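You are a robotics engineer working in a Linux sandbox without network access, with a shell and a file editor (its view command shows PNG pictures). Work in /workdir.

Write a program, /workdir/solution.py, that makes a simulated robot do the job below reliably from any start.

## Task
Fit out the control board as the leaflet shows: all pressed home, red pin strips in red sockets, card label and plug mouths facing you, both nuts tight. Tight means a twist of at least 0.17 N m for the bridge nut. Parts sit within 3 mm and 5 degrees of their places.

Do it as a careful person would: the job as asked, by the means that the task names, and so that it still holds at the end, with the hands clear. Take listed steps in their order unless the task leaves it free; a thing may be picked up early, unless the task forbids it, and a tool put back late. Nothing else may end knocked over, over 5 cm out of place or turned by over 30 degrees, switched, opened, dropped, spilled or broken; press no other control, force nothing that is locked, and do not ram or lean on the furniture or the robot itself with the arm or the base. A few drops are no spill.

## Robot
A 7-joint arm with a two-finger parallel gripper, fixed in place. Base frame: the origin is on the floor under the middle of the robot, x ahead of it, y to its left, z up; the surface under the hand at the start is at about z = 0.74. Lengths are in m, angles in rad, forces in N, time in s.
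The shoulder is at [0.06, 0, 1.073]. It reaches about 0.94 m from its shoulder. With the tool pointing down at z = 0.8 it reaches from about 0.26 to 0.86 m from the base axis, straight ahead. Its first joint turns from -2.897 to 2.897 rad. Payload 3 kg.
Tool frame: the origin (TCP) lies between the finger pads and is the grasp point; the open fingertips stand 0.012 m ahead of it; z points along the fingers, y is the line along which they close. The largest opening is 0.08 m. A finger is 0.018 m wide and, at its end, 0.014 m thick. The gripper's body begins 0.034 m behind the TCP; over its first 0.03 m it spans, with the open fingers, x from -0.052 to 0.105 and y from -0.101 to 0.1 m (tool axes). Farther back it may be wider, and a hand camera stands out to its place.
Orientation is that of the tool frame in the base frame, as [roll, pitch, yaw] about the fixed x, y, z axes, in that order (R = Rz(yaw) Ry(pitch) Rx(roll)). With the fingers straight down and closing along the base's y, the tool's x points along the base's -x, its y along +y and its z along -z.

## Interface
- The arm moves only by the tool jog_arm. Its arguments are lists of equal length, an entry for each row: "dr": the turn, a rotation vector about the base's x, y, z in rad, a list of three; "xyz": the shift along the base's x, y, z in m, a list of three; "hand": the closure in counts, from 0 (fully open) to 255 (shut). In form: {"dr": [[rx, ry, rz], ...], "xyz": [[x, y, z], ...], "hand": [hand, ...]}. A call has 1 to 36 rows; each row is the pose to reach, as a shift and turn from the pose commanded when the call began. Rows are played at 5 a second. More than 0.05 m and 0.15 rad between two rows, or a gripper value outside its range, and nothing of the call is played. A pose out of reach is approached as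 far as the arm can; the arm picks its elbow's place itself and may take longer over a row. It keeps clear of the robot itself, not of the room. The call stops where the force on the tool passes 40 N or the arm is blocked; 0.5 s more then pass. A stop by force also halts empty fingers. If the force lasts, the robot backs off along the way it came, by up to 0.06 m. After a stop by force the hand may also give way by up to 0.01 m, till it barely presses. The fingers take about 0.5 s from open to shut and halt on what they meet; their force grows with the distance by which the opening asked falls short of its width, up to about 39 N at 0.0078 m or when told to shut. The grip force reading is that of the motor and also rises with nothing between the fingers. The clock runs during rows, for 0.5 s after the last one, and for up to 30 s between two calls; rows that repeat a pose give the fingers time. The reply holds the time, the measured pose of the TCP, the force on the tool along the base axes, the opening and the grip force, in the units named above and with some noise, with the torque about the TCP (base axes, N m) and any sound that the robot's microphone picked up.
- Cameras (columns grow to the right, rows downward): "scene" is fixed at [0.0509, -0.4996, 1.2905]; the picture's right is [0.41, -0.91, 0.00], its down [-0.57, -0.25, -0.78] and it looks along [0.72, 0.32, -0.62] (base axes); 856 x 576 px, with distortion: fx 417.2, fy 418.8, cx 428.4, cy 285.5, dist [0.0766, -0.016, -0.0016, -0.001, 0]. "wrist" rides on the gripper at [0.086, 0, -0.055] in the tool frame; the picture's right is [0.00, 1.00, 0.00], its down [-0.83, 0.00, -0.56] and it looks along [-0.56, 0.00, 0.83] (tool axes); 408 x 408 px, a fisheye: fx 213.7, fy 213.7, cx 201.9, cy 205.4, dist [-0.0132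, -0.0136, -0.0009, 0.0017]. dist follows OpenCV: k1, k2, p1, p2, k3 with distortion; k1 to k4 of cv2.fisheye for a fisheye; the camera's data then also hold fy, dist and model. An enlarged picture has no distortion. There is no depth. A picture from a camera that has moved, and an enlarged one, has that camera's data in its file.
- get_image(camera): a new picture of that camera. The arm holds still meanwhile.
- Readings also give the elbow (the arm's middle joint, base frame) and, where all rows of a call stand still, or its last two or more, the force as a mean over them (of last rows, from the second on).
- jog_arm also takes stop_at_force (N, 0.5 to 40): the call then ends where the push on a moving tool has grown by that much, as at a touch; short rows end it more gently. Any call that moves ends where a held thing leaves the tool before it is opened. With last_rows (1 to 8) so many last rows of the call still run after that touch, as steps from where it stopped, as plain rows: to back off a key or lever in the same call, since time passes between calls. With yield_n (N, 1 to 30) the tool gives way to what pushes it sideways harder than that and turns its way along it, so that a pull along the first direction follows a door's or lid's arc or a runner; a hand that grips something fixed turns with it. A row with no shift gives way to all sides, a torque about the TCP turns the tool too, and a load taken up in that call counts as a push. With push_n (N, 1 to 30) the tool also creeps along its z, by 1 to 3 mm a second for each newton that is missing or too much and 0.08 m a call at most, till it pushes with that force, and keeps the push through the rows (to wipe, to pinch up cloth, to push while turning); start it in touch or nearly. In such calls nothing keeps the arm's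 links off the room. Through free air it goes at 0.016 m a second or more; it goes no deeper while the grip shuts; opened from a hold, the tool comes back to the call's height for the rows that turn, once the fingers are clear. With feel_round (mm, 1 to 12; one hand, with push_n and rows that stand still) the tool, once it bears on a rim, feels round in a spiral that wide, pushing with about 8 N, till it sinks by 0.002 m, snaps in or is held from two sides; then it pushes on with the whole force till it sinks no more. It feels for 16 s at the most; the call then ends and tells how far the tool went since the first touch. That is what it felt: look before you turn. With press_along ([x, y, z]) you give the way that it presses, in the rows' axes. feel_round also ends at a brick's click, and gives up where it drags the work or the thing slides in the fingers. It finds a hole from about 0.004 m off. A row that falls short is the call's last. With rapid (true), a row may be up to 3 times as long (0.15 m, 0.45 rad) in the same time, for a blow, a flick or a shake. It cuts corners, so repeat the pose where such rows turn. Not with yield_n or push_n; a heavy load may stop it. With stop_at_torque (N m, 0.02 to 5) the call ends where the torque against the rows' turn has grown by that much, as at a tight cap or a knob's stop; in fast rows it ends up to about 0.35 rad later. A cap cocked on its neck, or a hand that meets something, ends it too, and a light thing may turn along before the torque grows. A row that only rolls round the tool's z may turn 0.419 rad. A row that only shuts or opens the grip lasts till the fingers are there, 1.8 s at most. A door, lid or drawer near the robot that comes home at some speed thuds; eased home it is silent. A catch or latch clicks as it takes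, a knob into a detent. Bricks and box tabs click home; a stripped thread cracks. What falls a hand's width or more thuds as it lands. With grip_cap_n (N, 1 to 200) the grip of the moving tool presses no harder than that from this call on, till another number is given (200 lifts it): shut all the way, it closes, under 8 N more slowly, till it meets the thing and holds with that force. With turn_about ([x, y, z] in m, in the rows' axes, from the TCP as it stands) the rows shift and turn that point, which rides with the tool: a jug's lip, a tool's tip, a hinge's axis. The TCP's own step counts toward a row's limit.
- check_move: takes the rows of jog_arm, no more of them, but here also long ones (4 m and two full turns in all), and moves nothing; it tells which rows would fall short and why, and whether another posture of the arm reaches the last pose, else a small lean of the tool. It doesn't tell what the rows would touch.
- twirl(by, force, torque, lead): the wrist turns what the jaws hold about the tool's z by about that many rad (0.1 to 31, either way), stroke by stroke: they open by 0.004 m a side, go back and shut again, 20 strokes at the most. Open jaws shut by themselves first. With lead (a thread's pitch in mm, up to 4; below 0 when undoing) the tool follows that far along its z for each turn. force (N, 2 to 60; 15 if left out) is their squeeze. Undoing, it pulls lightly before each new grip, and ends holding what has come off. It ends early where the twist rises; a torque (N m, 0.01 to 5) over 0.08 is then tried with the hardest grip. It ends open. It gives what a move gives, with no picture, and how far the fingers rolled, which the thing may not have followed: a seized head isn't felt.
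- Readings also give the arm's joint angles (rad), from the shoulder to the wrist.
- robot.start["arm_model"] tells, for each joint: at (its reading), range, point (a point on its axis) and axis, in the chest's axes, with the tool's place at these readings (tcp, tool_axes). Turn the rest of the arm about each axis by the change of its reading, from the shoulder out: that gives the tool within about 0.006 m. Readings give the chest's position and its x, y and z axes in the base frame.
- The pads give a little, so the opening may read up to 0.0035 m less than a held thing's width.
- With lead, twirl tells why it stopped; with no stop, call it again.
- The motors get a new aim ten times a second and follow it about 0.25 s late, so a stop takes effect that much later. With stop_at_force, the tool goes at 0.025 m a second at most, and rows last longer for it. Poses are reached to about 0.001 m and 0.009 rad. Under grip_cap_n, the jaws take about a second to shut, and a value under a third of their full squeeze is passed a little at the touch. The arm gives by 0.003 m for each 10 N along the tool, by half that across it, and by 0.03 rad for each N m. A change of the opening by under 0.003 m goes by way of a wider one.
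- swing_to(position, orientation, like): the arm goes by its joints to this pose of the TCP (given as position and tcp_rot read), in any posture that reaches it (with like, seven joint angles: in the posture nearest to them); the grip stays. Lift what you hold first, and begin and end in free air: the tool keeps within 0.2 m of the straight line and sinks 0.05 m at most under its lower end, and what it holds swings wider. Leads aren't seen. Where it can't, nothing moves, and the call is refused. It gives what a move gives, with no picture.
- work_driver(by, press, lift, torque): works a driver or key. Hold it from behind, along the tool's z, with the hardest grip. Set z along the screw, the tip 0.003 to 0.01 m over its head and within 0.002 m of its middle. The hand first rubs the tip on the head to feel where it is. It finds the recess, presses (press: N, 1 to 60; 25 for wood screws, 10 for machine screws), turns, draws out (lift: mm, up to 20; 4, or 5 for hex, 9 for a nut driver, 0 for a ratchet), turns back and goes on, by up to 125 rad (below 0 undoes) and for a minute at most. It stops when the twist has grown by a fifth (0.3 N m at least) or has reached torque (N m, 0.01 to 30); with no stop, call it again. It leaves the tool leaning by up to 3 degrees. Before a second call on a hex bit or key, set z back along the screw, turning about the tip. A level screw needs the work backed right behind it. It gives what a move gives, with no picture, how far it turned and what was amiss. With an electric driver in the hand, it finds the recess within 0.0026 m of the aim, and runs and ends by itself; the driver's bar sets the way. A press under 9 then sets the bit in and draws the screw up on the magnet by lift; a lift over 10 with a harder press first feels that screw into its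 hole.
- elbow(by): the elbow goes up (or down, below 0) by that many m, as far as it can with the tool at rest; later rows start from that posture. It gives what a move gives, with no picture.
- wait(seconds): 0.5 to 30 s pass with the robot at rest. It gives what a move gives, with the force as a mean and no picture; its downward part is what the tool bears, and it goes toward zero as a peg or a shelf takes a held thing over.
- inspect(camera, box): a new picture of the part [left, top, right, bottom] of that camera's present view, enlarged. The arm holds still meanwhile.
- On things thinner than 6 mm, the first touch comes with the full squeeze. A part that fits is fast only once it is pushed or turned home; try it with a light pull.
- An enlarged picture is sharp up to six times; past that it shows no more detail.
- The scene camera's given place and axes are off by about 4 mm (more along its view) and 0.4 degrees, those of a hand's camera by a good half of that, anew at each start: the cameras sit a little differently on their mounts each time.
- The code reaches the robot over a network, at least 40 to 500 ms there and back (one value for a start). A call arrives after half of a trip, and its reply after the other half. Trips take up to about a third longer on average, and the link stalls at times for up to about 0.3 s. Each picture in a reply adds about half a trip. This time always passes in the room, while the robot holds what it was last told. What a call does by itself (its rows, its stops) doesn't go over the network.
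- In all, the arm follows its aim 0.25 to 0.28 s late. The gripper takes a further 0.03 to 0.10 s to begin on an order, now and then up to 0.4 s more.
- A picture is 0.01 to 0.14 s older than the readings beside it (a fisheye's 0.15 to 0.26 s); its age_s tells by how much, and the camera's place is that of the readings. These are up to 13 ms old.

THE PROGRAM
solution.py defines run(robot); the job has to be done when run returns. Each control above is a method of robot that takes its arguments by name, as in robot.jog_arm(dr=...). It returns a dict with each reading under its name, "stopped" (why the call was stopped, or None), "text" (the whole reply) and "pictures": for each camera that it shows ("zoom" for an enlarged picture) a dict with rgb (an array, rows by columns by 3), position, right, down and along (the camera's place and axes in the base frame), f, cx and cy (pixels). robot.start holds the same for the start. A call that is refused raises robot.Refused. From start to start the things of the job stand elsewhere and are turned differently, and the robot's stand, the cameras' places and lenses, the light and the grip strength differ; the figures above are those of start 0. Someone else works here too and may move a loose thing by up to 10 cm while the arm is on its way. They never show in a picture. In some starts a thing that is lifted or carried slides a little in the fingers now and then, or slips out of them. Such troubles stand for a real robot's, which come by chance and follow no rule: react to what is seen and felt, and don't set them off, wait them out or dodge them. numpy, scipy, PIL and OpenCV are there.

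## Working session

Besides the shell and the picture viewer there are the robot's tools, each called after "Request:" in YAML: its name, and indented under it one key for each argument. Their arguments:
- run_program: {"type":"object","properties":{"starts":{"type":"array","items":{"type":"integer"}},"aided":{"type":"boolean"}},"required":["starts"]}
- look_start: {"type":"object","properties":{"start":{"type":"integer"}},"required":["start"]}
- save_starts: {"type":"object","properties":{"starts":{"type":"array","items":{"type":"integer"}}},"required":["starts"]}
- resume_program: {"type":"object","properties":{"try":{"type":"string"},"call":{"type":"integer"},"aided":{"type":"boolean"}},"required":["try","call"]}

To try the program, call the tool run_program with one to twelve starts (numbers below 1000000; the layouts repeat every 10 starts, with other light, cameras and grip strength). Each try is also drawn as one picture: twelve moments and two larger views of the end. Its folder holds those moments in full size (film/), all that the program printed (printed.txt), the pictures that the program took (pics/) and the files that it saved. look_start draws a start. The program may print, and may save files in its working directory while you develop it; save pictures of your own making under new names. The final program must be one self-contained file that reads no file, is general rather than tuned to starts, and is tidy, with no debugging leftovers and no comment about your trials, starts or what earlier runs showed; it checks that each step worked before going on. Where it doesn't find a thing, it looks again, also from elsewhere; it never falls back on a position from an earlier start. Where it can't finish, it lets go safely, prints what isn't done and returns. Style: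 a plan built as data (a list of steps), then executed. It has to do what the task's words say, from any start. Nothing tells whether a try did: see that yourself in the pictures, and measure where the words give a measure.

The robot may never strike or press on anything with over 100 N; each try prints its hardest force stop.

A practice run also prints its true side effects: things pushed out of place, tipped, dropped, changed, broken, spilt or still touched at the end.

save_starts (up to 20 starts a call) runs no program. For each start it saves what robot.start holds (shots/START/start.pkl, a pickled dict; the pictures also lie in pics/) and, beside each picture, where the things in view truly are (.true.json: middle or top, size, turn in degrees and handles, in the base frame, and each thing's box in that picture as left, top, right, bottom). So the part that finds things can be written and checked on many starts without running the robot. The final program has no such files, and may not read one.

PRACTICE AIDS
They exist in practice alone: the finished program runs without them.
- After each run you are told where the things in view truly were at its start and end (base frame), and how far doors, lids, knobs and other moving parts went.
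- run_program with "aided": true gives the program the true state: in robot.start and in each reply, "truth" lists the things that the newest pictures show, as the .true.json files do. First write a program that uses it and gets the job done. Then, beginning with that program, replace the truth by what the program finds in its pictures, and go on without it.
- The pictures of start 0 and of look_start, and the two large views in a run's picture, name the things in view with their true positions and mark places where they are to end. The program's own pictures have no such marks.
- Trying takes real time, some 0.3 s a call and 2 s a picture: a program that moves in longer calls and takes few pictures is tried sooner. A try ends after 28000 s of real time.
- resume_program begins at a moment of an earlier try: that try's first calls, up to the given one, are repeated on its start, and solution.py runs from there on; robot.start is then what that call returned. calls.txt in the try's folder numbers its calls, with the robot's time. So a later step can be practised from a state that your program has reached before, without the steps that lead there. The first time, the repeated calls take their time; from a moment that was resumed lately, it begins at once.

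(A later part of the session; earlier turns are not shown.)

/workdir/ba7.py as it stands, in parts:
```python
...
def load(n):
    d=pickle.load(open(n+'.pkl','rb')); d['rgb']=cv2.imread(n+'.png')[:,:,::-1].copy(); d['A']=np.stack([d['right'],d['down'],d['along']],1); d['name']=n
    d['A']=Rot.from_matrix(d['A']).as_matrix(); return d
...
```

```bash
cd /workdir && for s in 15 18 19; do echo "=== $s"; cut -c1-170 runs/029_start$s/log.txt | grep -v "identify\|  push 2\|swing\| over \| took\|stopped in row 1[234]: the force\|travel (" | head -75; done
```

```text
=== 15
   0.0   2.7 p37 === BIAS 1 (0.0 0.0 0.0|0.0 5.0 0.0)
   0.0   4.8 p37 MOVE socket blue driver (452.2 205.7 0.1|-0.0 -0.0 -78.6) -> [620.   9.] [y y-79 p-0>y88 p-0 a110 w12.5 o25.4 c0.0]
  36.0   7.1 p39  load s134 e0.93 c1.00 l174 dinf [0.   0.   0.53]  TRUE blue stepper d d[0.2 0.1 0.2] dyaw 0 tilt 0/0 z[33. 55.]
  36.0   7.2 p39  fixture s1054 e0.92 c0.86 l712 dinf [0.59 0.24]
  41.4   7.3 p39   push 6 y1 [-43.0 40.3 20.7|-0.2 4.9 -0.0] d [ 0.3  0.1 -2.4] [-0.9  0.3  5.1] 
  44.9   7.3 p39   push 18 y1 [-43.1 39.6 19.4|-0.5 4.1 -0.0] d [ 0.6 -0.4 -1.3] [-0.9 -0.5 16.7] 
  49.7   7.3 p39  fast? False
  52.7   7.5 p40  load s130 e0.91 c1.00 l175 dinf [0.  0.  0.7]  TRUE blue stepper d d[-0.1  0.   1.1] dyaw 0 tilt 3/0 z[33. 56.]
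  52.7   7.6 p40  fixture s1031 e0.91 c0.85 l726 dinf [0.69 0.07]
  56.2   7.6 p40    ! jog_arm snap stopped in row 10: it sank and bears again, or is held from two sides; the commanded pose is now the measured one [0.1, -1.0, 0.9]
  69.8   7.7 p41 FITTED blue driver True s180 e0.96 c0.94 l246 dinf [-45.2 40.0 14.5|-0.0 0.8 -0.0] TRUE blue stepper d d[-0.3 -0.2 -0.4] dyaw 0 tilt 1/0 z[14. 36.]
  78.9   7.7 p41  top -0.0
  78.9   7.8 p42 FITTED blue driver True s186 e0.98 c0.93 l248 dinf [-45.2 40.1 14.7|0.8 0.7 0.4] TRUE blue stepper d d[-0.3 -0.2 -0.4] dyaw 0 tilt 1/0 z[14. 36.]
  78.9   7.8 p42 === BIAS 2 (1.5 1.5 0.0|0.0 0.0 0.0)
  78.9   7.9 p42 MOVE socket blue driver (808.6 286.9 0.2|0.4 0.3 172.2) -> [621.  39.] [y y172 p3>y88 p3 a104 w12.5 o25.4 c0.7]
 104.1   8.3 p44  load s142 e0.95 c0.97 l168 dinf [-0.   -0.   -0.94]  TRUE blue stepper d d[-0.9 -0.  -0.5] dyaw 0 tilt 0/0 z[31. 53.]
 104.1   8.4 p44  fixture s842 e0.93 c0.86 l542 dinf [-0.05 -0.26]
 109.5   8.4 p44   push 6 y1 [-12.9 41.6 20.3|-0.3 -0.1 0.0] d [ 0.5  0.  -2.2] [-0.9  0.   5.2] 
 109.5   8.4 p44    ! jog_arm snap  [-0.7, -0.3, 17.0]
 113.0   8.4 p44   push 18 y1 [-14.1 39.6 13.6|-0.6 -0.1 -0.0] d [ 1.8 -1.2 -6.7] [-0.5 -0.8 15.3] snap
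 119.9   8.6 p45 FITTED blue driver True s178 e0.96 c0.92 l244 dinf [-14.8 39.6 14.7|-1.1 -0.7 -1.0] TRUE blue stepper d d[ 0.7 -0.1 -0.4] dyaw 0 tilt 1/0 z[14. 36.]
 129.0   8.6 p45  top -0.0
 129.0   8.7 p46 FITTED blue driver True s179 e0.95 c0.89 l255 dinf [-15.0 39.6 14.8|-1.0 -0.5 -1.5] TRUE blue stepper d d[ 0.7 -0.1 -0.4] dyaw 0 tilt 1/0 z[14. 36.]
 129.0   8.7 p46 === BIAS 12 (0.0 0.0 0.0|4.0 0.0 0.0)
 129.0  12.9 p46 MOVE socket memory stick (581.3 -330.4 5.0|0.2 -0.7 -89.3) -> [711. 145.] [y y-89 p-1>y88 p-0 a288 w7.9 o18.0 c0.0]
 171.6  13.2 p48  load s58 e0.91 c0.90 l33 dinf [-0.    0.   -0.41]  TRUE gold stepper d d[ 53.7 -72.4 -39.1] dyaw 37 tilt 0/0 z[ 0. 22.]
 171.6  13.3 p48  fixture s779 e0.87 c0.87 l409 dinf [ 0.25 -0.01]
 176.8  13.3 p48   push 6 y1 [94.5 -46.4 18.1|4.0 0.1 0.2] d [ 0.3  0.1 -3.2] [-0.4  0.1  4.3] 
 176.8  13.3 p48    ! jog_arm snap  [-1.4, -0.8, 19.5]
 180.3  13.3 p48   push 18 y1 [94.7 -46.3 12.8|3.6 -0.0 0.2] d [-0.4  0.2 -5.3] [-1.5 -0.6 15.8] snap
 186.8  13.4 p49 FITTED memory stick True s95 e0.98 c0.93 l82 dinf [94.8 -45.8 13.3|0.8 -2.5 -0.0] TRUE gold stepper d d[ 52.3 -71.6 -21.4] dyaw 37 tilt 0/0 z[ 0. 22.]
 190.2  13.4 p49    ! jog_arm  stopped in row 15: the force on the tool changed by as much as was asked; the commanded pose now lies on the row's line, as far al [0.1, -0
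 196.5  13.4 p49  top 0.1
 196.5  13.5 p50 FITTED memory stick True s85 e0.99 c0.94 l61 dinf [94.7 -45.9 13.2|0.9 -2.1 0.5] TRUE gold stepper d d[ 52.3 -71.6 -21.4] dyaw 37 tilt 0/0 z[ 0. 22.]
 196.5  13.5 p50 === BIAS 14 (0.0 0.0 0.0|4.0 0.0 0.0)
 196.5  16.5 p50 MOVE table radio module (731.7 -327.3 3.7|-0.0 0.0 -90.8) -> [390. 310.] [y y-91 p0>y-1 p-0 a90 w14.0 o30.5 c2.4]
 264.1  20.8 p54 MOVE socket radio module (390.2 309.6 -0.0|0.4 0.3 -0.6) -> [705. 106.] [y y-1 p0>y88 p-0 a90 w14.0 o30.5 c0.0]
 288.2  21.2 p56  load s91 e0.90 c0.87 l94 dinf [-0.    0.    0.39]  TRUE radio module d[0.6 0.5 0.1] dyaw 0 tilt 0/0 z[31. 47.]
 288.2  21.3 p56  fixture s589 e0.85 c0.86 l317 dinf [ 0.17 -0.03]
 293.5  21.3 p56   push 6 y1 [54.8 -42.2 19.3|4.0 -0.2 -0.1] d [ 0.3 -0.1 -3.1] [-0.5 -0.1  4.1] 
 293.5  21.3 p56    ! jog_arm snap  [0.1, -0.2, 16.9]
 297.0  21.3 p56   push 18 y1 [54.8 -41.5 13.6|3.8 0.0 0.0] d [-0.7  0.1 -5.7] [-1.2 -0.4 15.3] snap
 303.4  21.4 p57 FITTED radio module True s146 e0.93 c0.81 l181 dinf [55.1 -41.9 14.5|0.8 -0.3 -0.1] TRUE radio module d[ 0.6 -0.7 -0.5] dyaw 0 tilt 1/0 z[14. 31.]
 312.8  21.4 p57  top 0.1
 312.8  21.5 p58 FITTED radio module True s149 e0.92 c0.83 l182 dinf [55.1 -41.8 14.4|0.2 -0.4 -0.2] TRUE radio module d[ 0.6  0.3 -0.5] dyaw 0 tilt 1/0 z[14. 31.]
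 327.5  22.4 p62 examined fan bridge s3814 e0.87 c0.87 l1849 dinf (518.7 410.8 11.3|-5.1 4.9 134.7)
 327.5  28.0 p62 MOVE socket fan bridge (518.7 410.8 11.3|-5.1 4.9 134.7) -> [621.  54.] [y y135 p5>y88 p-0 a72 w44.0 o54.0 c2.7]
 359.2  28.6 p64  load s837 e0.86 c0.91 l356 dinf [0.   0.   0.03]  TRUE fan bridge d[-0.1  0.1  0.4] dyaw -180 tilt 0/0 z[73. 87.]
 359.2  28.8 p64  fixture s1617 e0.86 c0.90 l760 dinf [0.2  0.03]
 366.9  28.8 p64   push 4  [-0.3 39.8 42.4|0.0 -0.0 -0.2] d [ -0.1  -0.6 -19.4] [-0.4  0.1  1.2] 
 372.8  28.9 p65 FITTED fan bridge True s967 e0.92 c0.84 l438 dinf [-0.2 40.1 42.3|-0.0 0.1 0.2] TRUE fan bridge d[-0.3 -0.6  0.3] dyaw -180 tilt 0/0 z[43. 57.]
 372.8  31.0 p65 MOVE socket nut (513.1 -267.6 -0.2|-0.1 0.1 -152.2) -> [618. -52.] [y y-2 p0>y88 p-0 a70 w23.2 o33.2 c0.0]
 403.5  31.4 p67  load s104 e0.84 c0.83 l94 dinf [0.   0.   0.97]  TRUE blue stepper d d[ 60.9   0.5 -53. ] dyaw 0 tilt 1/0 z[14. 36.]
 403.5  31.5 p67  fixture s470 e0.86 c0.84 l371 dinf [ 0.44 -0.07]
 408.9  31.5 p67   push 4  [-105.8 39.8 51.0|-0.0 -0.1 -0.1] d [ -0.2  -0.2 -10.9] [-0.8 -0.   1.9] 
 410.8  31.5 p67  twirl {'by': 25, 'force': 15, 'torque': 0.26, 'lead': 1} z 64.8 19.722 7 [0.0, 0.0, -0.01] q7 2.05  None
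 470.7  31.6 p67  twirl {'by': 25, 'force': 15, 'torque': 0.26, 'lead': 1} z 62.9 18.85 7 [-0.01, -0.02, 0.01] q7 2.06  None
 538.6  31.6 p67  twirl {'by': 25, 'force': 15, 'torque': 0.26, 'lead': 1} z 62.6 8.849 5 [0.03, 0.01, 0.01] q7 1.55  the twist at the wrist rose to the torque asked for
 586.0  31.7 p68 FITTED nut True s86 e0.94 c0.65 l112 dinf [-105.9 40.7 48.4|-1.1 -1.2 -0.1] TRUE blue stepper d d[ 59.6   0.7 -28.4] dyaw 0 tilt 0/0 z[14. 36.]
 586.0  34.3 p68 MOVE table nut (875.3 -296.5 -0.0|0.0 -0.0 173.3) -> [ 400. -300.] [y y-7 p-27>y-7 p-27 a62 w23.2 o33.2 c3.4]
 635.1  37.9 p71 MOVE socket nut (401.1 -299.9 -0.5|-0.0 0.0 84.9) -> [625. 160.] [y y-20 p-0>y-62 p0 a70 w23.2 o32.4 c0.0]
 664.5  38.4 p73  load s89 e0.81 c0.79 l85 dinf [0.   0.   0.66]  TRUE radio module d[-86.4 -44.6 -56.2] dyaw -30 tilt 0/0 z[14. 31.]
 664.5  38.5 p73 TROUBLE in check_fixture the board isn't where it was s1056 e0.89 c0.85 l598 dinf
 664.5  38.5 p73 TROUBLE in slip_in the board isn't where it was s1056 e0.89 c0.85 l598 dinf
 667.5  38.5 p73  fast? False
 736.2  40.1 p97 swept 74
 761.2  52.8 p101 examined board s7352 e0.93 c0.83 l4018 dinf (660.5 51.3 -0.0|0.0 -0.0 87.7)
 789.5  60.8 p107 surveyed; missing []
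 789.5  62.0 p107 MOVE socket nut (400.2 -299.5 0.1|-0.0 0.0 -23.3) -> [625. 159.] [y y-23 p0>y88 p0 a70 w23.2 o33.2 c0.0]
 818.0  62.4 p109  load s87 e0.78 c0.78 l95 dinf [0.  0.  0.5]  TRUE radio module d[-50.5 -81.6 -55.3] dyaw 0 tilt 0/0 z[14. 31.]
 818.0  62.4 p109  fixture s87 e0.81 c0.77 l123 dinf [ 0.34 -0.23]
 823.4  62.4 p109   push 4  [105.9 40.7 51.3|0.4 -0.1 0.0] d [ -0.2  -0.1 -10.8] [-1.5 -0.5  1.8] 
 825.3  62.5 p109  twirl {'by': 25, 'force': 15, 'torque': 0.26, 'lead': 1} z 65.1 19.373 7 [0.03, -0.02, 0.06] q7 2.07  None
 884.6  62.5 p109  twirl {'by': 25, 'force': 15, 'torque': 0.26, 'lead': 1} z 63.6 18.85 7 [-0.01, -0.02, -0.03] q7 2.07  None
 952.1  62.6 p109  twirl {'by': 25, 'force': 15, 'torque': 0.26, 'lead': 1} z 64.2 13.98 7 [-0.01, -0.03, 0.01] q7 1.20  the twist at the wrist rose to the torque asked f
=== 18
   0.0   2.3 p36 === BIAS 1 (0.0 0.0 0.0|0.0 0.0 4.0)
   0.0   3.6 p36 MOVE socket blue driver (765.3 303.5 4.7|-0.0 0.0 114.6) -> [670. 142.] [y y-65 p-0>y94 p-0 a110 w12.5 o25.4 c0.0]
  35.8   6.0 p38  load s120 e0.89 c1.00 l164 dinf [0.   0.   0.64]  TRUE blue stepper d d[0.6 0.2 0.1] dyaw 1 tilt 0/0 z[35. 57.]
  35.8   6.1 p38  fixture s815 e0.92 c0.83 l583 dinf [-0.21  0.33]
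  41.1   6.1 p38   push 6 y1 [-45.4 41.6 19.7|0.4 0.1 4.0] d [ 0.   0.1 -1.2] [-0.4 -0.1  4.8] 
  44.6   6.1 p38   push 18 y1 [-45.3 42.1 19.4|0.6 0.7 3.9] d [ 0.4 -0.3 -0.3] [-0.6 -0.  17. ] 
  49.4   6.1 p38  fast? False
  52.6   6.3 p39  load s122 e0.97 c1.00 l143 dinf [0.   0.   0.57]  TRUE blue stepper d d[0.2 0.4 0.2] dyaw -0 tilt 0/0 z[33. 55.]
  52.6   6.4 p39  fixture s793 e0.92 c0.82 l577 dinf [-0.34 -0.1 ]
  56.1   6.4 p39    ! jog_arm  stopped in row 10: it sank and bears again, or is held from two sides; the commanded pose is now the measured one [-0.8, 0.5, 1.7]
  64.7   6.4 p39  fast? False
  68.0   6.6 p40  load s119 e0.90 c1.00 l161 dinf [-0.   0.   0.6]  TRUE blue stepper d d[ 0.2 -0.5 -0.5] dyaw -0 tilt 0/0 z[36. 58.]
  68.0   6.7 p40  fixture s823 e0.92 c0.83 l600 dinf [-0.51  0.1 ]
  71.5   6.7 p40    ! jog_arm  stopped in row 10: it sank and bears again, or is held from two sides; the commanded pose is now the measured one [-0.6, -0.9, 2.3]
  79.9   6.7 p40  fast? False
  83.2   6.9 p41  load s120 e0.91 c1.00 l158 dinf [0.   0.   0.31]  TRUE blue stepper d d[-0.1 -0.2  0.2] dyaw -0 tilt 0/0 z[35. 57.]
  83.2   6.9 p41  fixture s807 e0.92 c0.82 l587 dinf [-0.25 -0.01]
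  86.6   7.0 p41    ! jog_arm snap stopped in row 10: it sank and bears again, or is held from two sides; the commanded pose is now the measured one [1.2, -0.2, -0.8]
 100.8   7.1 p42 FITTED blue driver True s179 e0.96 c0.90 l248 dinf [-44.9 39.7 14.7|1.0 0.2 1.1] TRUE blue stepper d d[ 0.5 -1.3 -1. ] dyaw 2 tilt 1/0 z[14. 37.]
 110.3   7.1 p42  top -0.5
 110.3   7.2 p43 FITTED blue driver True s185 e0.98 c0.88 l255 dinf [-44.9 39.4 14.5|-0.3 0.1 1.6] TRUE blue stepper d d[ 0.5 -1.3 -1. ] dyaw 2 tilt 0/0 z[14. 36.]
 110.3   7.2 p43 === BIAS 9 (0.0 2.0 0.0|0.0 0.0 0.0)
 110.3  10.0 p43 MOVE socket plug (457.0 -95.5 0.5|0.2 -0.0 -42.3) -> [581. 180.] [y y-42 p-0>y-86 p0 a231 w13.1 o23.1 c0.3]
 138.6  10.4 p45  load s84 e0.91 c0.86 l71 dinf [-0.   0.  -0.1]  TRUE terminal plug d[-0.7 -0.4 -0.9] dyaw -0 tilt 0/0 z[33. 56.]
 138.6  10.5 p45  fixture s925 e0.96 c0.85 l529 dinf [ 0.67 -0.85]
 143.9  10.5 p45   push 6 y1 [-89.6 -43.2 20.3|0.2 0.0 0.2] d [ 0.3  0.5 -2. ] [-0.3 -0.5  4.9] 
 147.5  10.5 p45   push 18 y1 [-89.7 -42.6 20.2|0.5 0.2 0.2] d [ 0.5  0.1 -0.2] [-0.8  0.  17.2] 
 152.3  10.5 p45  fast? False
 155.3  10.6 p46  load s79 e0.85 c0.86 l71 dinf [-0.    0.   -0.19]  TRUE terminal plug d[-0.5 -0.1 -0.7] dyaw 0 tilt 0/0 z[33. 56.]
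 155.3  10.7 p46  fixture s940 e0.96 c0.85 l532 dinf [ 0.57 -0.61]
 158.6  10.7 p46    ! jog_arm snap stopped in row 10: it sank and bears again, or is held from two sides; the commanded pose is now the measured one [0.1, 0.2, -0.4]
 170.2  10.8 p47 FITTED plug True s117 e0.96 c0.90 l114 dinf [-90.0 -46.1 13.6|2.1 0.4 0.3] TRUE terminal plug d[ 1.  -1.2 -1.3] dyaw -0 tilt 0/0 z[13. 36.]
 179.4  10.8 p47  top -1.1
 179.4  10.9 p48 FITTED plug True s124 e0.96 c0.95 l114 dinf [-90.0 -45.9 13.8|2.3 0.2 0.7] TRUE terminal plug d[ 1.  -1.2 -1.3] dyaw -0 tilt 0/0 z[13. 36.]
 179.4  10.9 p48 === BIAS 12 (2.0 1.5 0.0|0.0 0.0 0.0)
 179.4  14.4 p48 MOVE socket memory stick (581.7 -274.9 5.3|0.0 0.0 90.8) -> [595.  -3.] [y y91 p0>y-86 p0 a288 w7.9 o17.9 c0.0]
 214.9  14.8 p50  load s47 e0.62 c0.86 l54 dinf [-0.    0.    0.42]  TRUE blue fuse d[116.7  98.6 -45.5] dyaw -33 tilt 87/0 z[3. 9.]
 214.9  14.9 p50  fixture s814 e0.93 c0.84 l443 dinf [ 0.96 -0.32]
 220.2  14.9 p50   push 6 y1 [97.4 -44.4 19.1|0.0 0.1 0.1] d [ 0.3  0.3 -2.3] [-0.2  0.   4.9] 
 223.7  14.9 p50   push 18 y1 [97.5 -42.6 12.5|0.3 0.1 -0.1] d [ 1.6  0.  -6.6] [-0.5 -0.1 15.1] 
 226.0  14.9 p50    ! jog_arm  stopped in row 3: the force on the tool changed by as much as was asked; the commanded pose now lies on the row's line, as far alo [1.2, 0.
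 227.4  14.9 p50  fast? True
 239.8  15.5 p53 FITTED memory stick False s-234 e0.28 c0.16 l256 dinf [94.4 -46.7 14.8|-3.6 -0.7 -1.1] TRUE blue fuse d[116.3  99.9 -27. ] dyaw -33 tilt 87/0 z[3. 9.]
 252.7  15.6 p53  top -5.9
 262.2  16.1 p56 FITTED memory stick False s-217 e0.33 c0.16 l249 dinf [95.7 -46.3 14.8|-2.6 -4.4 1.1] TRUE blue fuse d[116.3  99.9 -27. ] dyaw -33 tilt 87/0 z[3. 9.]
 262.2  16.1 p56 === BIAS 15 (0.0 0.0 0.0|4.0 0.0 0.0)
 262.2  21.8 p56 MOVE table relay (800.5 -179.3 1.6|0.3 1.1 -113.8) -> [ 400. -300.] [y y66 p2>y6 p3 a327 w16.0 o26.1 c1.5]
 312.1  23.8 p59 MOVE socket relay (400.4 -300.9 1.1|0.0 -0.0 5.8) -> [591.  75.] [y y6 p-0>y-86 p0 a324 w16.0 o26.0 c0.0]
 338.6  24.1 p61  load s103 e0.87 c0.80 l89 dinf [-0.    0.   -0.36]  TRUE plug-in relay d[-0.6  0.3 -0.6] dyaw 180 tilt 0/0 z[33. 63.]
 338.6  24.2 p61  fixture s827 e0.97 c0.81 l452 dinf [ 0.82 -0.79]
 343.9  24.2 p61   push 6 y1 [15.6 -45.1 21.6|4.2 -0.1 0.2] d [ 0.1 -0.4 -0.7] [-0.5  0.1  5.2] 
 347.4  24.2 p61   push 18 y1 [15.6 -45.2 21.2|4.1 0.6 0.2] d [-0.1 -0.3 -0.4] [-0.7 -0.1 17. ] 
 349.7  24.2 p61    ! jog_arm  stopped in row 3: the force on the tool changed by as much as was asked; the commanded pose now lies on the row's line, as far alo [0.6, 0.
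 351.0  24.2 p61  fast? True
 363.2  24.8 p64 FITTED relay False s530 e0.93 c0.92 l343 dinf [16.6 -44.8 18.8|3.8 -0.8 0.3] TRUE plug-in relay d[ 0.4 -2.   5.2] dyaw 180 tilt 4/0 z[18. 49.]
 370.3  24.8 p64    ! jog_arm  stopped in row 11: the force on the tool changed by as much as was asked; the commanded pose now lies on the row's line, as far al [-0.4, -
 375.9  24.8 p64  top 3.0
 385.3  25.3 p67 FITTED relay False s557 e0.96 c0.94 l332 dinf [16.6 -44.6 16.7|0.4 -0.4 -0.1] TRUE plug-in relay d[ 0.5 -1.   3.2] dyaw 180 tilt 0/0 z[17. 47.]
 398.8  26.2 p71 examined fan bridge s1123 e0.90 c0.55 l1767 dinf (538.5 380.4 12.6|-3.3 -1.9 60.6)
 398.8  30.8 p71 MOVE socket fan bridge (538.5 380.4 12.6|-3.3 -1.9 60.6) -> [674.  97.] [y y60 p-2>y-86 p0 a72 w44.0 o54.0 c2.6]
 430.5  31.4 p73  load s467 e0.89 c0.69 l317 dinf [ 0.    0.   -0.68]  TRUE fan bridge d[-0.1  0.1 -0.9] dyaw -179 tilt 1/0 z[71. 87.]
 430.5  31.5 p73  fixture s1107 e0.76 c0.78 l721 dinf [ 0.04 -0.45]
 438.2  31.5 p73   push 4  [0.0 39.1 42.8|-0.1 0.2 0.2] d [  0.8  -0.2 -17.8] [ 0.1 -0.4  1.4] 
 444.3  31.6 p74 FITTED fan bridge True s112 e0.83 c0.47 l480 dinf [-0.1 39.4 42.0|-0.7 -0.2 0.4] TRUE fan bridge d[-0.4 -1.5 -0.4] dyaw -179 tilt 0/0 z[43. 57.]
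 444.3  35.0 p74 MOVE socket nut (550.6 -156.0 4.5|0.2 0.2 136.8) -> [666. 202.] [y y2 p-0>y94 p-0 a70 w23.2 o32.5 c0.0]
 473.3  35.3 p76  load s85 e0.83 c0.75 l94 dinf [-0.    0.   -0.82]  TRUE blue stepper d d[ 61.3  -2.  -54.4] dyaw 2 tilt 0/0 z[14. 36.]
 473.3  35.4 p76  fixture s91 e0.83 c0.82 l106 dinf [ 0.52 -0.55]
 478.7  35.4 p76   push 4  [-105.4 38.4 52.1|-0.3 0.1 -0.1] d [-0.3 -0.2 -9.8] [-1.   0.   2.2] 
 480.6  35.4 p76  twirl {'by': 25, 'force': 15, 'torque': 0.26, 'lead': 1} z 65.4 19.373 7 [-0.01, 0.01, 0.01] q7 2.07  None
 542.8  35.5 p76  twirl {'by': 25, 'force': 15, 'torque': 0.26, 'lead': 1} z 63.7 15.533 6 [0.02, -0.01, -0.02] q7 1.97  None
 602.9  35.5 p76  twirl {'by': 25, 'force': 15, 'torque': 0.26, 'lead': 1} z 63.2 8.622 7 [0.0, -0.01, 0.02] q7 1.43  None
 662.2  35.6 p76  twirl {'by': 25, 'force': 15, 'torque': 0.26, 'lead': 1} z 62.8 4.817 4 [-0.01, 0.02, 0.01] q7 0.20  the twist at the wrist rose to the torque asked for
 699.9  35.7 p77 FITTED nut True s89 e0.90 c0.70 l104 dinf [-106.2 39.8 45.3|0.6 -0.8 0.1] TRUE blue stepper d d[ 60.4  -2.2 -29. ] dyaw 2 tilt 0/0 z[14. 36.]
 699.9  40.7 p77 MOVE table nut (786.5 -370.6 1.0|0.0 0.0 25.5) -> [ 400. -300.] [y y161 p6>y-4 p6 a68 w23.2 o32.4 c2.4]
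 752.9  43.8 p80 MOVE socket nut (401.4 -299.8 0.7|0.0 0.0 140.0) -> [681.  -9.] [y y-115 p-0>y-86 p0 a70 w23.2 o32.4 c0.0]
=== 19
   0.0   2.6 p36 === BIAS 1 (0.0 0.0 0.0|3.0 0.0 0.0)
   0.0   5.0 p36 MOVE socket blue driver (659.6 344.4 4.3|-0.2 -0.0 91.1) -> [701.  93.] [y y91 p-0>y-90 p0 a110 w12.5 o25.4 c0.0]
  39.8   7.6 p38  load s117 e0.95 c0.97 l154 dinf [ 0.   -0.    0.83]  TRUE blue stepper d d[0.2 0.3 0.1] dyaw -0 tilt 1/0 z[33. 55.]
  39.8   7.7 p38  fixture s611 e0.89 c0.66 l661 dinf [ 0.61 -0.04]
  45.9   7.7 p38   push 6 y1 [-44.8 40.1 19.7|3.1 0.4 -0.2] d [-0.2  0.2 -2.3] [-1.2  0.5  4.3] 
  45.9   7.7 p38    ! jog_arm snap  [0.8, -0.8, 17.6]
  49.5   7.7 p38   push 18 y1 [-45.0 40.3 14.4|3.2 -0.0 -0.2] d [ 0.2  0.4 -5.3] [-1.   0.5 15.7] snap
  56.5   7.8 p39 FITTED blue driver True s174 e0.97 c0.86 l244 dinf [-45.0 40.1 14.4|2.4 0.3 -0.2] TRUE blue stepper d d[-0.2  0.3 -0.5] dyaw 0 tilt 3/0 z[14. 37.]
  67.0   7.8 p39  top -0.3
  67.0   7.9 p40 FITTED blue driver True s179 e0.98 c0.88 l246 dinf [-45.0 40.1 14.5|0.2 0.3 0.0] TRUE blue stepper d d[-0.2  0.3 -0.5] dyaw 0 tilt 0/0 z[14. 36.]
  67.0   7.9 p40 === BIAS 12 (0.0 0.0 0.0|0.0 4.0 0.0)
  67.0  12.1 p40 MOVE socket memory stick (580.7 -324.8 4.9|-0.0 0.0 -85.0) -> [615. -46.] [y y-85 p0>y-90 p0 a288 w7.9 o17.9 c0.0]
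  97.1  12.4 p42  load s56 e0.82 c0.84 l30 dinf [-0.   -0.    1.31]  TRUE terminal plug d[ 91.3   4.6 -35.2] dyaw 21 tilt 0/0 z[ 4. 27.]
  97.1  12.5 p42  fixture s760 e0.96 c0.83 l442 dinf [ 0.4  -0.13]
 103.2  12.5 p42   push 6 y1 [94.2 -45.7 18.5|-0.1 3.7 -0.1] d [ 0.4  0.5 -3. ] [-0.3  0.5  3.9] 
 103.2  12.5 p42    ! jog_arm snap  [0.5, 0.9, 17.5]
 106.9  12.5 p42   push 18 y1 [93.7 -45.8 12.8|0.1 3.9 0.1] d [-0.2  0.4 -5.7] [-0.9  1.1 15.6] snap
 113.9  12.6 p43 FITTED memory stick True s77 e0.97 c0.85 l64 dinf [93.5 -46.0 14.8|-0.2 1.8 -0.3] TRUE terminal plug d[ 91.9   3.3 -17.4] dyaw 21 tilt 0/0 z[ 4. 27.]
 124.3  12.6 p43  top 0.2
 124.3  12.7 p44 FITTED memory stick True s76 e0.99 c0.86 l63 dinf [94.0 -46.2 14.2|-1.1 0.2 -0.2] TRUE terminal plug d[ 91.9   3.3 -17.4] dyaw 21 tilt 0/0 z[ 4. 27.]
 124.3  12.7 p44 === BIAS 13 (0.0 0.0 0.0|3.0 0.0 0.0)
 124.3  17.4 p44 MOVE socket memory card (582.1 -267.1 3.8|-0.0 -0.0 -90.2) -> [659. -40.] [y y-90 p-0>y-90 p0 a324 w2.2 o12.2 c0.0]
 153.5  17.7 p46  load s45 e0.86 c0.69 l92 dinf [-0.   -0.    1.87] ADOPTED TRUE terminal plug d[ 97.3 -41.  -36.4] dyaw 21 tilt 0/0 z[ 4. 27.]
 153.5  17.8 p46  fixture s887 e0.95 c0.82 l419 dinf [0.56 0.02]
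 159.6  17.8 p46   push 6 y1 [87.9 -1.8 18.4|3.0 0.0 0.0] d [-0.1  0.4 -6.8] [-1.   0.5  2. ] 
 159.6  17.8 p46    ! jog_arm snap  [0.9, -0.3, 17.8]
 163.3  17.8 p46   push 18 y1 [88.1 -1.4 12.5|3.5 0.1 0.0] d [ 0.2 -0.2 -6. ] [-0.9  0.1 15.1] snap
 170.2  18.0 p47 FITTED memory card True s88 e1.00 c0.49 l161 dinf [87.8 -1.5 11.9|1.2 0.6 0.4] TRUE terminal plug d[ 97.9 -39.6 -12.9] dyaw 21 tilt 0/0 z[ 4. 27.]
 174.1  18.0 p47    ! jog_arm  stopped in row 15: the force on the tool changed by as much as was asked; the commanded pose now lies on the row's line, as far al [-1.1, 0
 180.8  18.0 p47  top -0.4
 180.8  18.0 p48 FITTED memory card True s60 e0.99 c0.48 l113 dinf [87.7 -1.9 11.8|-0.1 0.9 0.1] TRUE terminal plug d[ 97.9 -39.6 -12.9] dyaw 21 tilt 0/0 z[ 4. 27.]
 180.8  18.0 p48 === BIAS 10 (2.5 0.0 0.0|0.0 0.0 0.0)
 180.8  22.9 p48 MOVE table plug (617.6 -138.2 4.3|0.0 0.0 -68.7) -> [ 340. -370.] [y y-69 p0>y-9 p-0 a248 w13.1 o23.1 c1.5]
 236.3  25.1 p51 MOVE socket plug (558.7 54.3 0.2|-0.9 -0.4 92.2) -> [615. 104.] [y y92 p-0>y-90 p0 a107 w13.1 o23.4 c2.3]
 273.0  25.5 p53  load s75 e0.91 c0.79 l81 dinf [-0.   -0.    0.28]  TRUE terminal plug d[ 0.4 -0.1 -0.5] dyaw 0 tilt 1/0 z[33. 57.]
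 273.0  25.6 p53  fixture s736 e0.94 c0.86 l397 dinf [ 0.37 -0.12]
 279.4  25.7 p53   push 6 y1 [-53.6 -45.3 21.1|0.2 0.2 -0.1] d [ 0.9  0.3 -1.3] [-0.2 -0.2  5.4] 
 283.1  25.7 p53   push 18 y1 [-53.7 -44.7 20.8|0.6 -0.3 -0.2] d [ 0.4  0.3 -0.3] [-0.6 -0.  16.9] 
 288.2  25.7 p53  fast? False
 291.7  25.8 p54  load s67 e0.81 c0.79 l81 dinf [ 0.   -0.    0.72]  TRUE terminal plug d[ 0.6 -0.4 -0.6] dyaw -0 tilt 1/0 z[33. 56.]
 291.7  25.9 p54  fixture s752 e0.94 c0.86 l417 dinf [ 0.61 -0.23]
 295.6  25.9 p54    ! jog_arm snap stopped in row 10: it sank and bears again, or is held from two sides; the commanded pose is now the measured one [0.4, -1.4, 0.0]
 317.9  26.4 p57 FITTED plug False s448 e0.97 c0.95 l401 dinf [-56.1 -46.9 13.4|-4.0 1.1 0.6] TRUE terminal plug d[-0.1  0.3  0.3] dyaw 0 tilt 5/0 z[13. 37.]
 331.7  26.5 p57  top 0.3
 341.2  27.0 p60 FITTED plug False s458 e0.97 c0.96 l411 dinf [-55.8 -46.4 13.2|-3.1 0.9 0.9] TRUE terminal plug d[-0.1  0.3  0.3] dyaw 0 tilt 4/0 z[13. 37.]
 358.2  27.8 p64 examined fan bridge s1690 e0.90 c0.61 l1792 dinf (468.9 401.8 -0.1|0.1 -0.1 81.7)
 358.2  33.5 p64 MOVE table fan bridge (468.9 401.8 -0.1|0.1 -0.1 81.7) -> [350. 360.] [y y82 p-0>y22 p0 a54 w39.7 o54.0 c3.1]
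 462.9  35.4 p91 swept 68
 496.5  53.6 p97 surveyed; missing []
 521.6  55.1 p101 TROUBLE in examine the fan bridge isn't where it was s-714 e0.31 c0.44 l1877 dinf
 530.5  55.3 p106 TROUBLE in travel no clear way for the arm
 530.5  55.3 p106 TROUBLE in sweep no clear way for the arm
 530.5  55.3 p106 TROUBLE in survey no clear way for the arm
 539.5  55.6 p111 TROUBLE in travel no clear way for the arm
 539.5  55.6 p111 TROUBLE in sweep no clear way for the arm
 539.5  55.6 p111 TROUBLE in survey no clear way for the arm
 559.8  56.1 p121 TROUBLE in travel no clear way for the arm
 559.8  56.1 p121 TROUBLE in sweep no clear way for the arm
 559.8  56.1 p121 TROUBLE in survey no clear way for the arm
 572.8  56.4 p126 TROUBLE in travel no clear way for the arm
 572.8  56.4 p126 TROUBLE in sweep no clear way for the arm
 572.8  56.4 p126 TROUBLE in survey no clear way for the arm
 581.9  56.6 p131 TROUBLE in travel no clear way for the arm
 581.9  56.6 p131 TROUBLE in sweep no clear way for the arm
 581.9  56.6 p131 TROUBLE in survey no clear way for the arm
 598.7  57.2 p141 TROUBLE in travel no clear way for the arm
 598.7  57.2 p141 TROUBLE in sweep no clear way for the arm
 598.7  57.2 p141 TROUBLE in survey no clear way for the arm
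 608.5  57.5 p146 TROUBLE in travel no clear way for the arm
 608.5  57.5 p146 TROUBLE in sweep no clear way for the arm
 608.5  57.5 p146 TROUBLE in survey no clear way for the arm
 617.5  57.8 p151 TROUBLE in travel no clear way for the arm
 617.5  57.8 p151 TROUBLE in sweep no clear way for the arm
 617.5  57.8 p151 TROUBLE in survey no clear way for the arm
 634.7  58.3 p161 TROUBLE in travel no clear way for the arm
```

```bash
cd /workdir && cat off.py; python - <<'EOF'
import pickle
def pk(f):
    out=[]
    with open(f,'rb') as h:
        while True:
            try: out.append(pickle.load(h))
            except EOFError: return out
for s in (15,18):
    c=pk('runs/029_start%d/calls.pkl'%s)
    for d in c:
        if d['call'][0]=='twirl':
            print(s, d['clock'], {k:v for k,v in d.items() if k not in ('truth','text','call','joint angles','elbow','clock')})
    d=[d for d in c if d['call'][0]=='twirl'][-1]
    print(d['text'][:1500])
    for d in c[::-1]:
        t=[t for t in d.get('truth') or () if 'nut' in t['name']]
        if t: print(t); break
EOF
tail -12 runs/029_start18/log.txt | cut -c1-200; cat runs/029_start18/printed.txt | tail -5
```

```text
"""offline helpers on the real modules"""
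import glob,pickle,time,sys,os
for f in sorted(glob.glob('/workdir/src/[0-9]*.py'))+['/workdir/dev.py']: exec(compile(open(f).read(),f,'exec'))
DEV['offline']=True; DEV['file']=sys.stdout
def pickles(f):
    out=[]
    with open(f,'rb') as h:
        while True:
            try: out.append(pickle.load(h))
            except EOFError: return out
class Run:
    def __init__(s,d,which=-1):
        s.dir=d if os.path.isdir(d) else glob.glob(f'/workdir/runs/{d}*')[0]
        s.raw=pickles(s.dir+'/views.pkl'); s.snaps=pickles(s.dir+'/worlds.pkl'); s.cache={}; s.use(which)
    def use(s,which):
        w=s.snaps[which]; s.snap=w; s.cam=Camera.__new__(Camera); vars(s.cam).update(w['camera']); s.chain=Chain(w['start'])
        W=s.world=World(); W.table,W.level=w['table'],w['level']
        mk=lambda t: Thing(NAMED[t[0]],t[1],t[2],[s.view(n) for n in t[3]])
        W.fixtures={NAMED[t[0]]:mk(t) for t in w['fixtures']}; W.loose=[mk(t) for t in w['loose']]; W.fitted=[mk(t) for t in w['fitted']]
        return W
    def view(s,n):
        if n not in s.cache:
            d=dict(s.raw[n-1]); d['rgb']=cv2.imdecode(d['png'],1); v=s.cache[n]=View(d,s.cam,d['opening']); v.n=n
        return s.cache[n]
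def draw(v,items=(),k=1.0,g=0.7,crop=None,size=200):
    im=(255*(v.rgb/255.)**g).astype(np.uint8); o=np.zeros(2)
    if crop is not None:
        c=v.pixels(crop[0]); h=crop[1]*v.scale(crop[0]); k=size/(2*h); o=c-h
        im=cv2.warpAffine(im,np.array([[k,0,-k*o[0]],[0,k,-k*o[1]]]),(size,size),flags=cv2.INTER_CUBIC)
    else: im=cv2.warpAffine(im,np.array([[k,0,0],[0,k,0]],float),(int(im.shape[1]*k),int(im.shape[0]*k)),flags=cv2.INTER_CUBIC)
    for sh,T in items:
        for u in outline(sh,T,v)[1]: cv2.circle(im,tuple(np.round((u-o)*k*16).astype(int)),9,(255,0,255),-1,cv2.LINE_AA,4)
    return im[::-1,::-1].copy()
def label(im,t):
    for i,l in enumerate(str(t).split('\n')): cv2.putText(im,l,(2,11+12*i),0,.38,(0,0,0),3); cv2.putText(im,l,(2,11+12*i),0,.38,(255,255,0),1)
    return im
def tile(ims,cols,name='/tmp/a.png'):
    ims=list(ims)
    while len(ims)%cols: ims.append(ims[0]*0)
    cv2.imwrite(name,np.vstack([np.hstack(ims[i:i+cols]) for i in range(0,len(ims),cols)])[:,:,::-1])
class Fake:
    class Refused(Exception): pass
def fake_arm(r):
    a=Arm.__new__(Arm); a.robot=Fake(); a.world=r.world; a.reading=r.snap['reading']; a.chain=r.chain; a.camera=r.cam; a.asked=.08; a.load=None; return a
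15 470.7 {'stopped': None, 'position': [0.6181, -0.0517, 0.8048], 'tcp_rot': [-3.141, -0.011, 0.642], 'ft_force': [0.3, 0.0, 0.1], 'mean force': [0.08, 0.1, -0.12], 'moment': [0.0, 0.0, -0.01], 'opening': 0.0357, 'gripper_force': 0.0, 'fingers rolled': 19.722, 'strokes': 7}
15 538.6 {'stopped': None, 'position': [0.6178, -0.0512, 0.8029], 'tcp_rot': [3.14, -0.01, 0.628], 'ft_force': [0.6, -0.5, -0.3], 'mean force': [-0.14, -0.02, 0.03], 'moment': [-0.01, -0.02, 0.01], 'opening': 0.0363, 'gripper_force': 0.1, 'fingers rolled': 18.85, 'strokes': 7}
15 583.3 {'stopped': 'the twist at the wrist rose to the torque asked for', 'position': [0.6171, -0.0521, 0.8026], 'tcp_rot': [3.141, -0.011, 1.211], 'ft_force': [0.2, -0.5, 0.1], 'mean force': [-0.03, 0.07, -0.21], 'moment': [0.03, 0.01, 0.01], 'opening': 0.037, 'gripper_force': 0.0, 'fingers rolled': 8.849, 'strokes': 5}
15 884.6 {'stopped': None, 'position': [0.6239, 0.1584, 0.8051], 'tcp_rot': [-3.136, 0.005, 0.998], 'ft_force': [0.7, 0.1, -0.5], 'mean force': [-0.27, -0.25, -0.12], 'moment': [0.03, -0.02, 0.06], 'opening': 0.036, 'gripper_force': 0.0, 'fingers rolled': 19.373, 'strokes': 7}
15 952.1 {'stopped': None, 'position': [0.6235, 0.1584, 0.8036], 'tcp_rot': [-3.126, -0.004, 0.986], 'ft_force': [0.6, -0.5, 0.5], 'mean force': [-0.32, -0.01, 0.14], 'moment': [-0.01, -0.02, -0.03], 'opening': 0.0366, 'gripper_force': 0.0, 'fingers rolled': 18.85, 'strokes': 7}
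15 1025.2 {'stopped': 'the twist at the wrist rose to the torque asked for', 'position': [0.6237, 0.1583, 0.8042], 'tcp_rot': [3.14, -0.016, 2.023], 'ft_force': [0.2, 0.2, -0.1], 'mean force': [0.29, -0.1, -0.17], 'moment': [-0.01, -0.03, 0.01], 'opening': 0.037, 'gripper_force': 0.1, 'fingers rolled': 13.98, 'strokes': 7}
clock: 1025.2
position: [0.6237, 0.1583, 0.8042]
tcp_rot: [3.14, -0.016, 2.023]
ft_force: [0.2, 0.2, -0.1]
mean force: [0.29, -0.1, -0.17]
moment: [-0.01, -0.03, 0.01]
opening: 0.037
gripper_force: 0.1
joint angles: [0.525, 0.559, -0.243, 2.066, 0.278, 0.548, 1.196]
elbow: [0.2744, 0.103, 1.3004]
chest position: [0.0, -0.0, 1.0729]
chest axes: [[1.0, 0.0, 0.0], [0.0, 1.0, 0.0], [0.0, 0.0, 1.0]]
fingers rolled: 13.98
strokes: 7
stopped: the twist at the wrist rose to the torque asked for
18 542.8 {'stopped': None, 'position': [0.6635, 0.2014, 0.8054], 'tcp_rot': [3.137, -0.011, 1.112], 'ft_force': [0.1, 0.1, 0.2], 'mean force': [0.03, -0.05, -0.02], 'moment': [-0.01, 0.01, 0.01], 'opening': 0.0374, 'gripper_force': 0.2, 'fingers rolled': 19.373, 'strokes': 7}
18 602.9 {'stopped': None, 'position': [0.6637, 0.2019, 0.8037], 'tcp_rot': [3.13, 0.002, 1.272], 'ft_force': [-0.1, -0.3, 0.8], 'mean force': [-0.09, 0.2, 0.16], 'moment': [0.02, -0.01, -0.02], 'opening': 0.0374, 'gripper_force': 0.0, 'fingers rolled': 15.533, 'strokes': 6}
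18 662.2 {'stopped': None, 'position': [0.6637, 0.2027, 0.8032], 'tcp_rot': [-3.136, 0.012, 1.85], 'ft_force': [0.4, -0.2, -1.1], 'mean force': [0.12, 0.25, 0.18], 'moment': [0.0, -0.01, 0.02], 'opening': 0.0366, 'gripper_force': 0.1, 'fingers rolled': 8.622, 'strokes': 7}
18 697.2 {'stopped': 'the twist at the wrist rose to the torque asked for', 'position': [0.664, 0.2028, 0.8028], 'tcp_rot': [-3.134, -0.009, -3.006], 'ft_force': [0.2, 0.5, -0.2], 'mean force': [0.14, -0.06, 0.09], 'moment': [-0.01, 0.02, 0.01], 'opening': 0.0361, 'gripper_force': 0.1, 'fingers rolled': 4.817, 'strokes': 4}
18 848.6 {'stopped': None, 'position': [0.6807, -0.0087, 0.8067], 'tcp_rot': [-3.137, -0.005, 0.758], 'ft_force': [-0.3, 0.8, 1.2], 'mean force': [0.04, -0.01, 0.29], 'moment': [0.04, 0.01, 0.03], 'opening': 0.0374, 'gripper_force': 0.0, 'fingers rolled': 16.581, 'strokes': 6}
18 908.4 {'stopped': None, 'position': [0.6805, -0.0088, 0.8051], 'tcp_rot': [3.136, -0.01, 0.75], 'ft_force': [-0.2, 0.0, -0.3], 'mean force': [0.2, -0.02, -0.32], 'moment': [-0.02, 0.03, -0.01], 'opening': 0.0371, 'gripper_force': 0.0, 'fingers rolled': 15.708, 'strokes': 6}
18 970.5 {'stopped': None, 'position': [0.6793, -0.0096, 0.8067], 'tcp_rot': [3.138, -0.007, 0.747], 'ft_force': [-0.5, 0.1, 0.4], 'mean force': [0.48, -0.04, 0.04], 'moment': [0.0, -0.01, 0.01], 'opening': 0.0362, 'gripper_force': 0.1, 'fingers rolled': 15.708, 'strokes': 6}
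18 1014.8 {'stopped': 'the twist at the wrist rose to the torque asked for', 'position': [0.6795, -0.0102, 0.8066], 'tcp_rot': [-3.141, -0.005, 1.95], 'ft_force': [0.1, -0.6, -0.9], 'mean force': [-0.26, -0.14, 0.21], 'moment': [-0.01, 0.0, 0.05], 'opening': 0.0366, 'gripper_force': 0.2, 'fingers rolled': 5.044, 'strokes': 5}
clock: 1014.8
position: [0.6795, -0.0102, 0.8066]
tcp_rot: [-3.141, -0.005, 1.95]
ft_force: [0.1, -0.6, -0.9]
mean force: [-0.26, -0.14, 0.21]
moment: [-0.01, 0.0, 0.05]
opening: 0.0366
gripper_force: 0.2
joint angles: [0.209, 0.625, -0.229, 1.932, 0.241, 0.613, 1.016]
elbow: [0.3096, 0.0334, 1.2837]
chest position: [0.0001, 0.0001, 1.073]
chest axes: [[1.0, 0.0, 0.0], [0.0, 1.0, 0.0], [0.0, 0.0, 1.0]]
fingers rolled: 5.044
strokes: 5
stopped: the twist at the wrist rose to the torque asked for
 763.2  44.1 p81  over s112 e0.93 c0.78 l109 dinf [ 0.02 -0.02 -0.02] TRUE red fuse d[-110.8  -99.2   -1.3] dyaw -42 tilt 87/0 z[3. 9.]
 774.9  44.1 p81  took 23.1 [0.3  0.   0.62]
 781.2  44.2 p81 travel (681.6 -12.2 88.7|-180.0 0.1 94.2) err 2.4 [-0.03  0.    0.03  0.   -0.03 -0.01  0.02]
 781.2  44.2 p82  load s79 e0.85 c0.72 l88 dinf [0.   0.   0.69]  TRUE blue fuse d[104.2  14.1 -71.2] dyaw -33 tilt 87/0 z[3. 9.]
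 781.2  44.3 p82  fixture s94 e0.85 c0.71 l134 dinf [ 0.26 -0.38]
 786.4  44.3 p82   push 4  [105.6 39.3 51.4|0.1 -0.1 -0.1] d [-0.7 -0.7 -9.9] [-1.1 -0.3  1.7] 
 788.3  44.3 p82   push 2 y1 [105.6 39.3 51.4|0.1 -0.1 -0.1] d [0. 0. 0.] [-0.1 -0.6  2.4] 
 788.3  44.3 p82  twirl {'by': 25, 'force': 15, 'torque': 0.26, 'lead': 1} z 66.7 16.581 6 [0.04, 0.01, 0.03] q7 2.08  None
 848.6  44.4 p82  twirl {'by': 25, 'force': 15, 'torque': 0.26, 'lead': 1} z 65.1 15.708 6 [-0.02, 0.03, -0.01] q7 2.07  None
 908.4  44.4 p82  twirl {'by': 25, 'force': 15, 'torque': 0.26, 'lead': 1} z 66.7 15.708 6 [0.0, -0.01, 0.01] q7 2.07  None
 970.5  44.5 p82  twirl {'by': 25, 'force': 15, 'torque': 0.26, 'lead': 1} z 66.6 5.044 5 [-0.01, 0.0, 0.05] q7 1.02  the twist at the wrist rose to the torque asked for
1017.5  44.6 p83 FITTED nut True s82 e0.93 c0.64 l110 dinf [106.4 38.9 47.1|1.7 1.2 -0.0] TRUE blue fuse d[104.3  13.9 -48. ] dyaw -33 tilt 87/0 z[3. 9.]
312 MB 1018 s 45 cpu 83 pics
```

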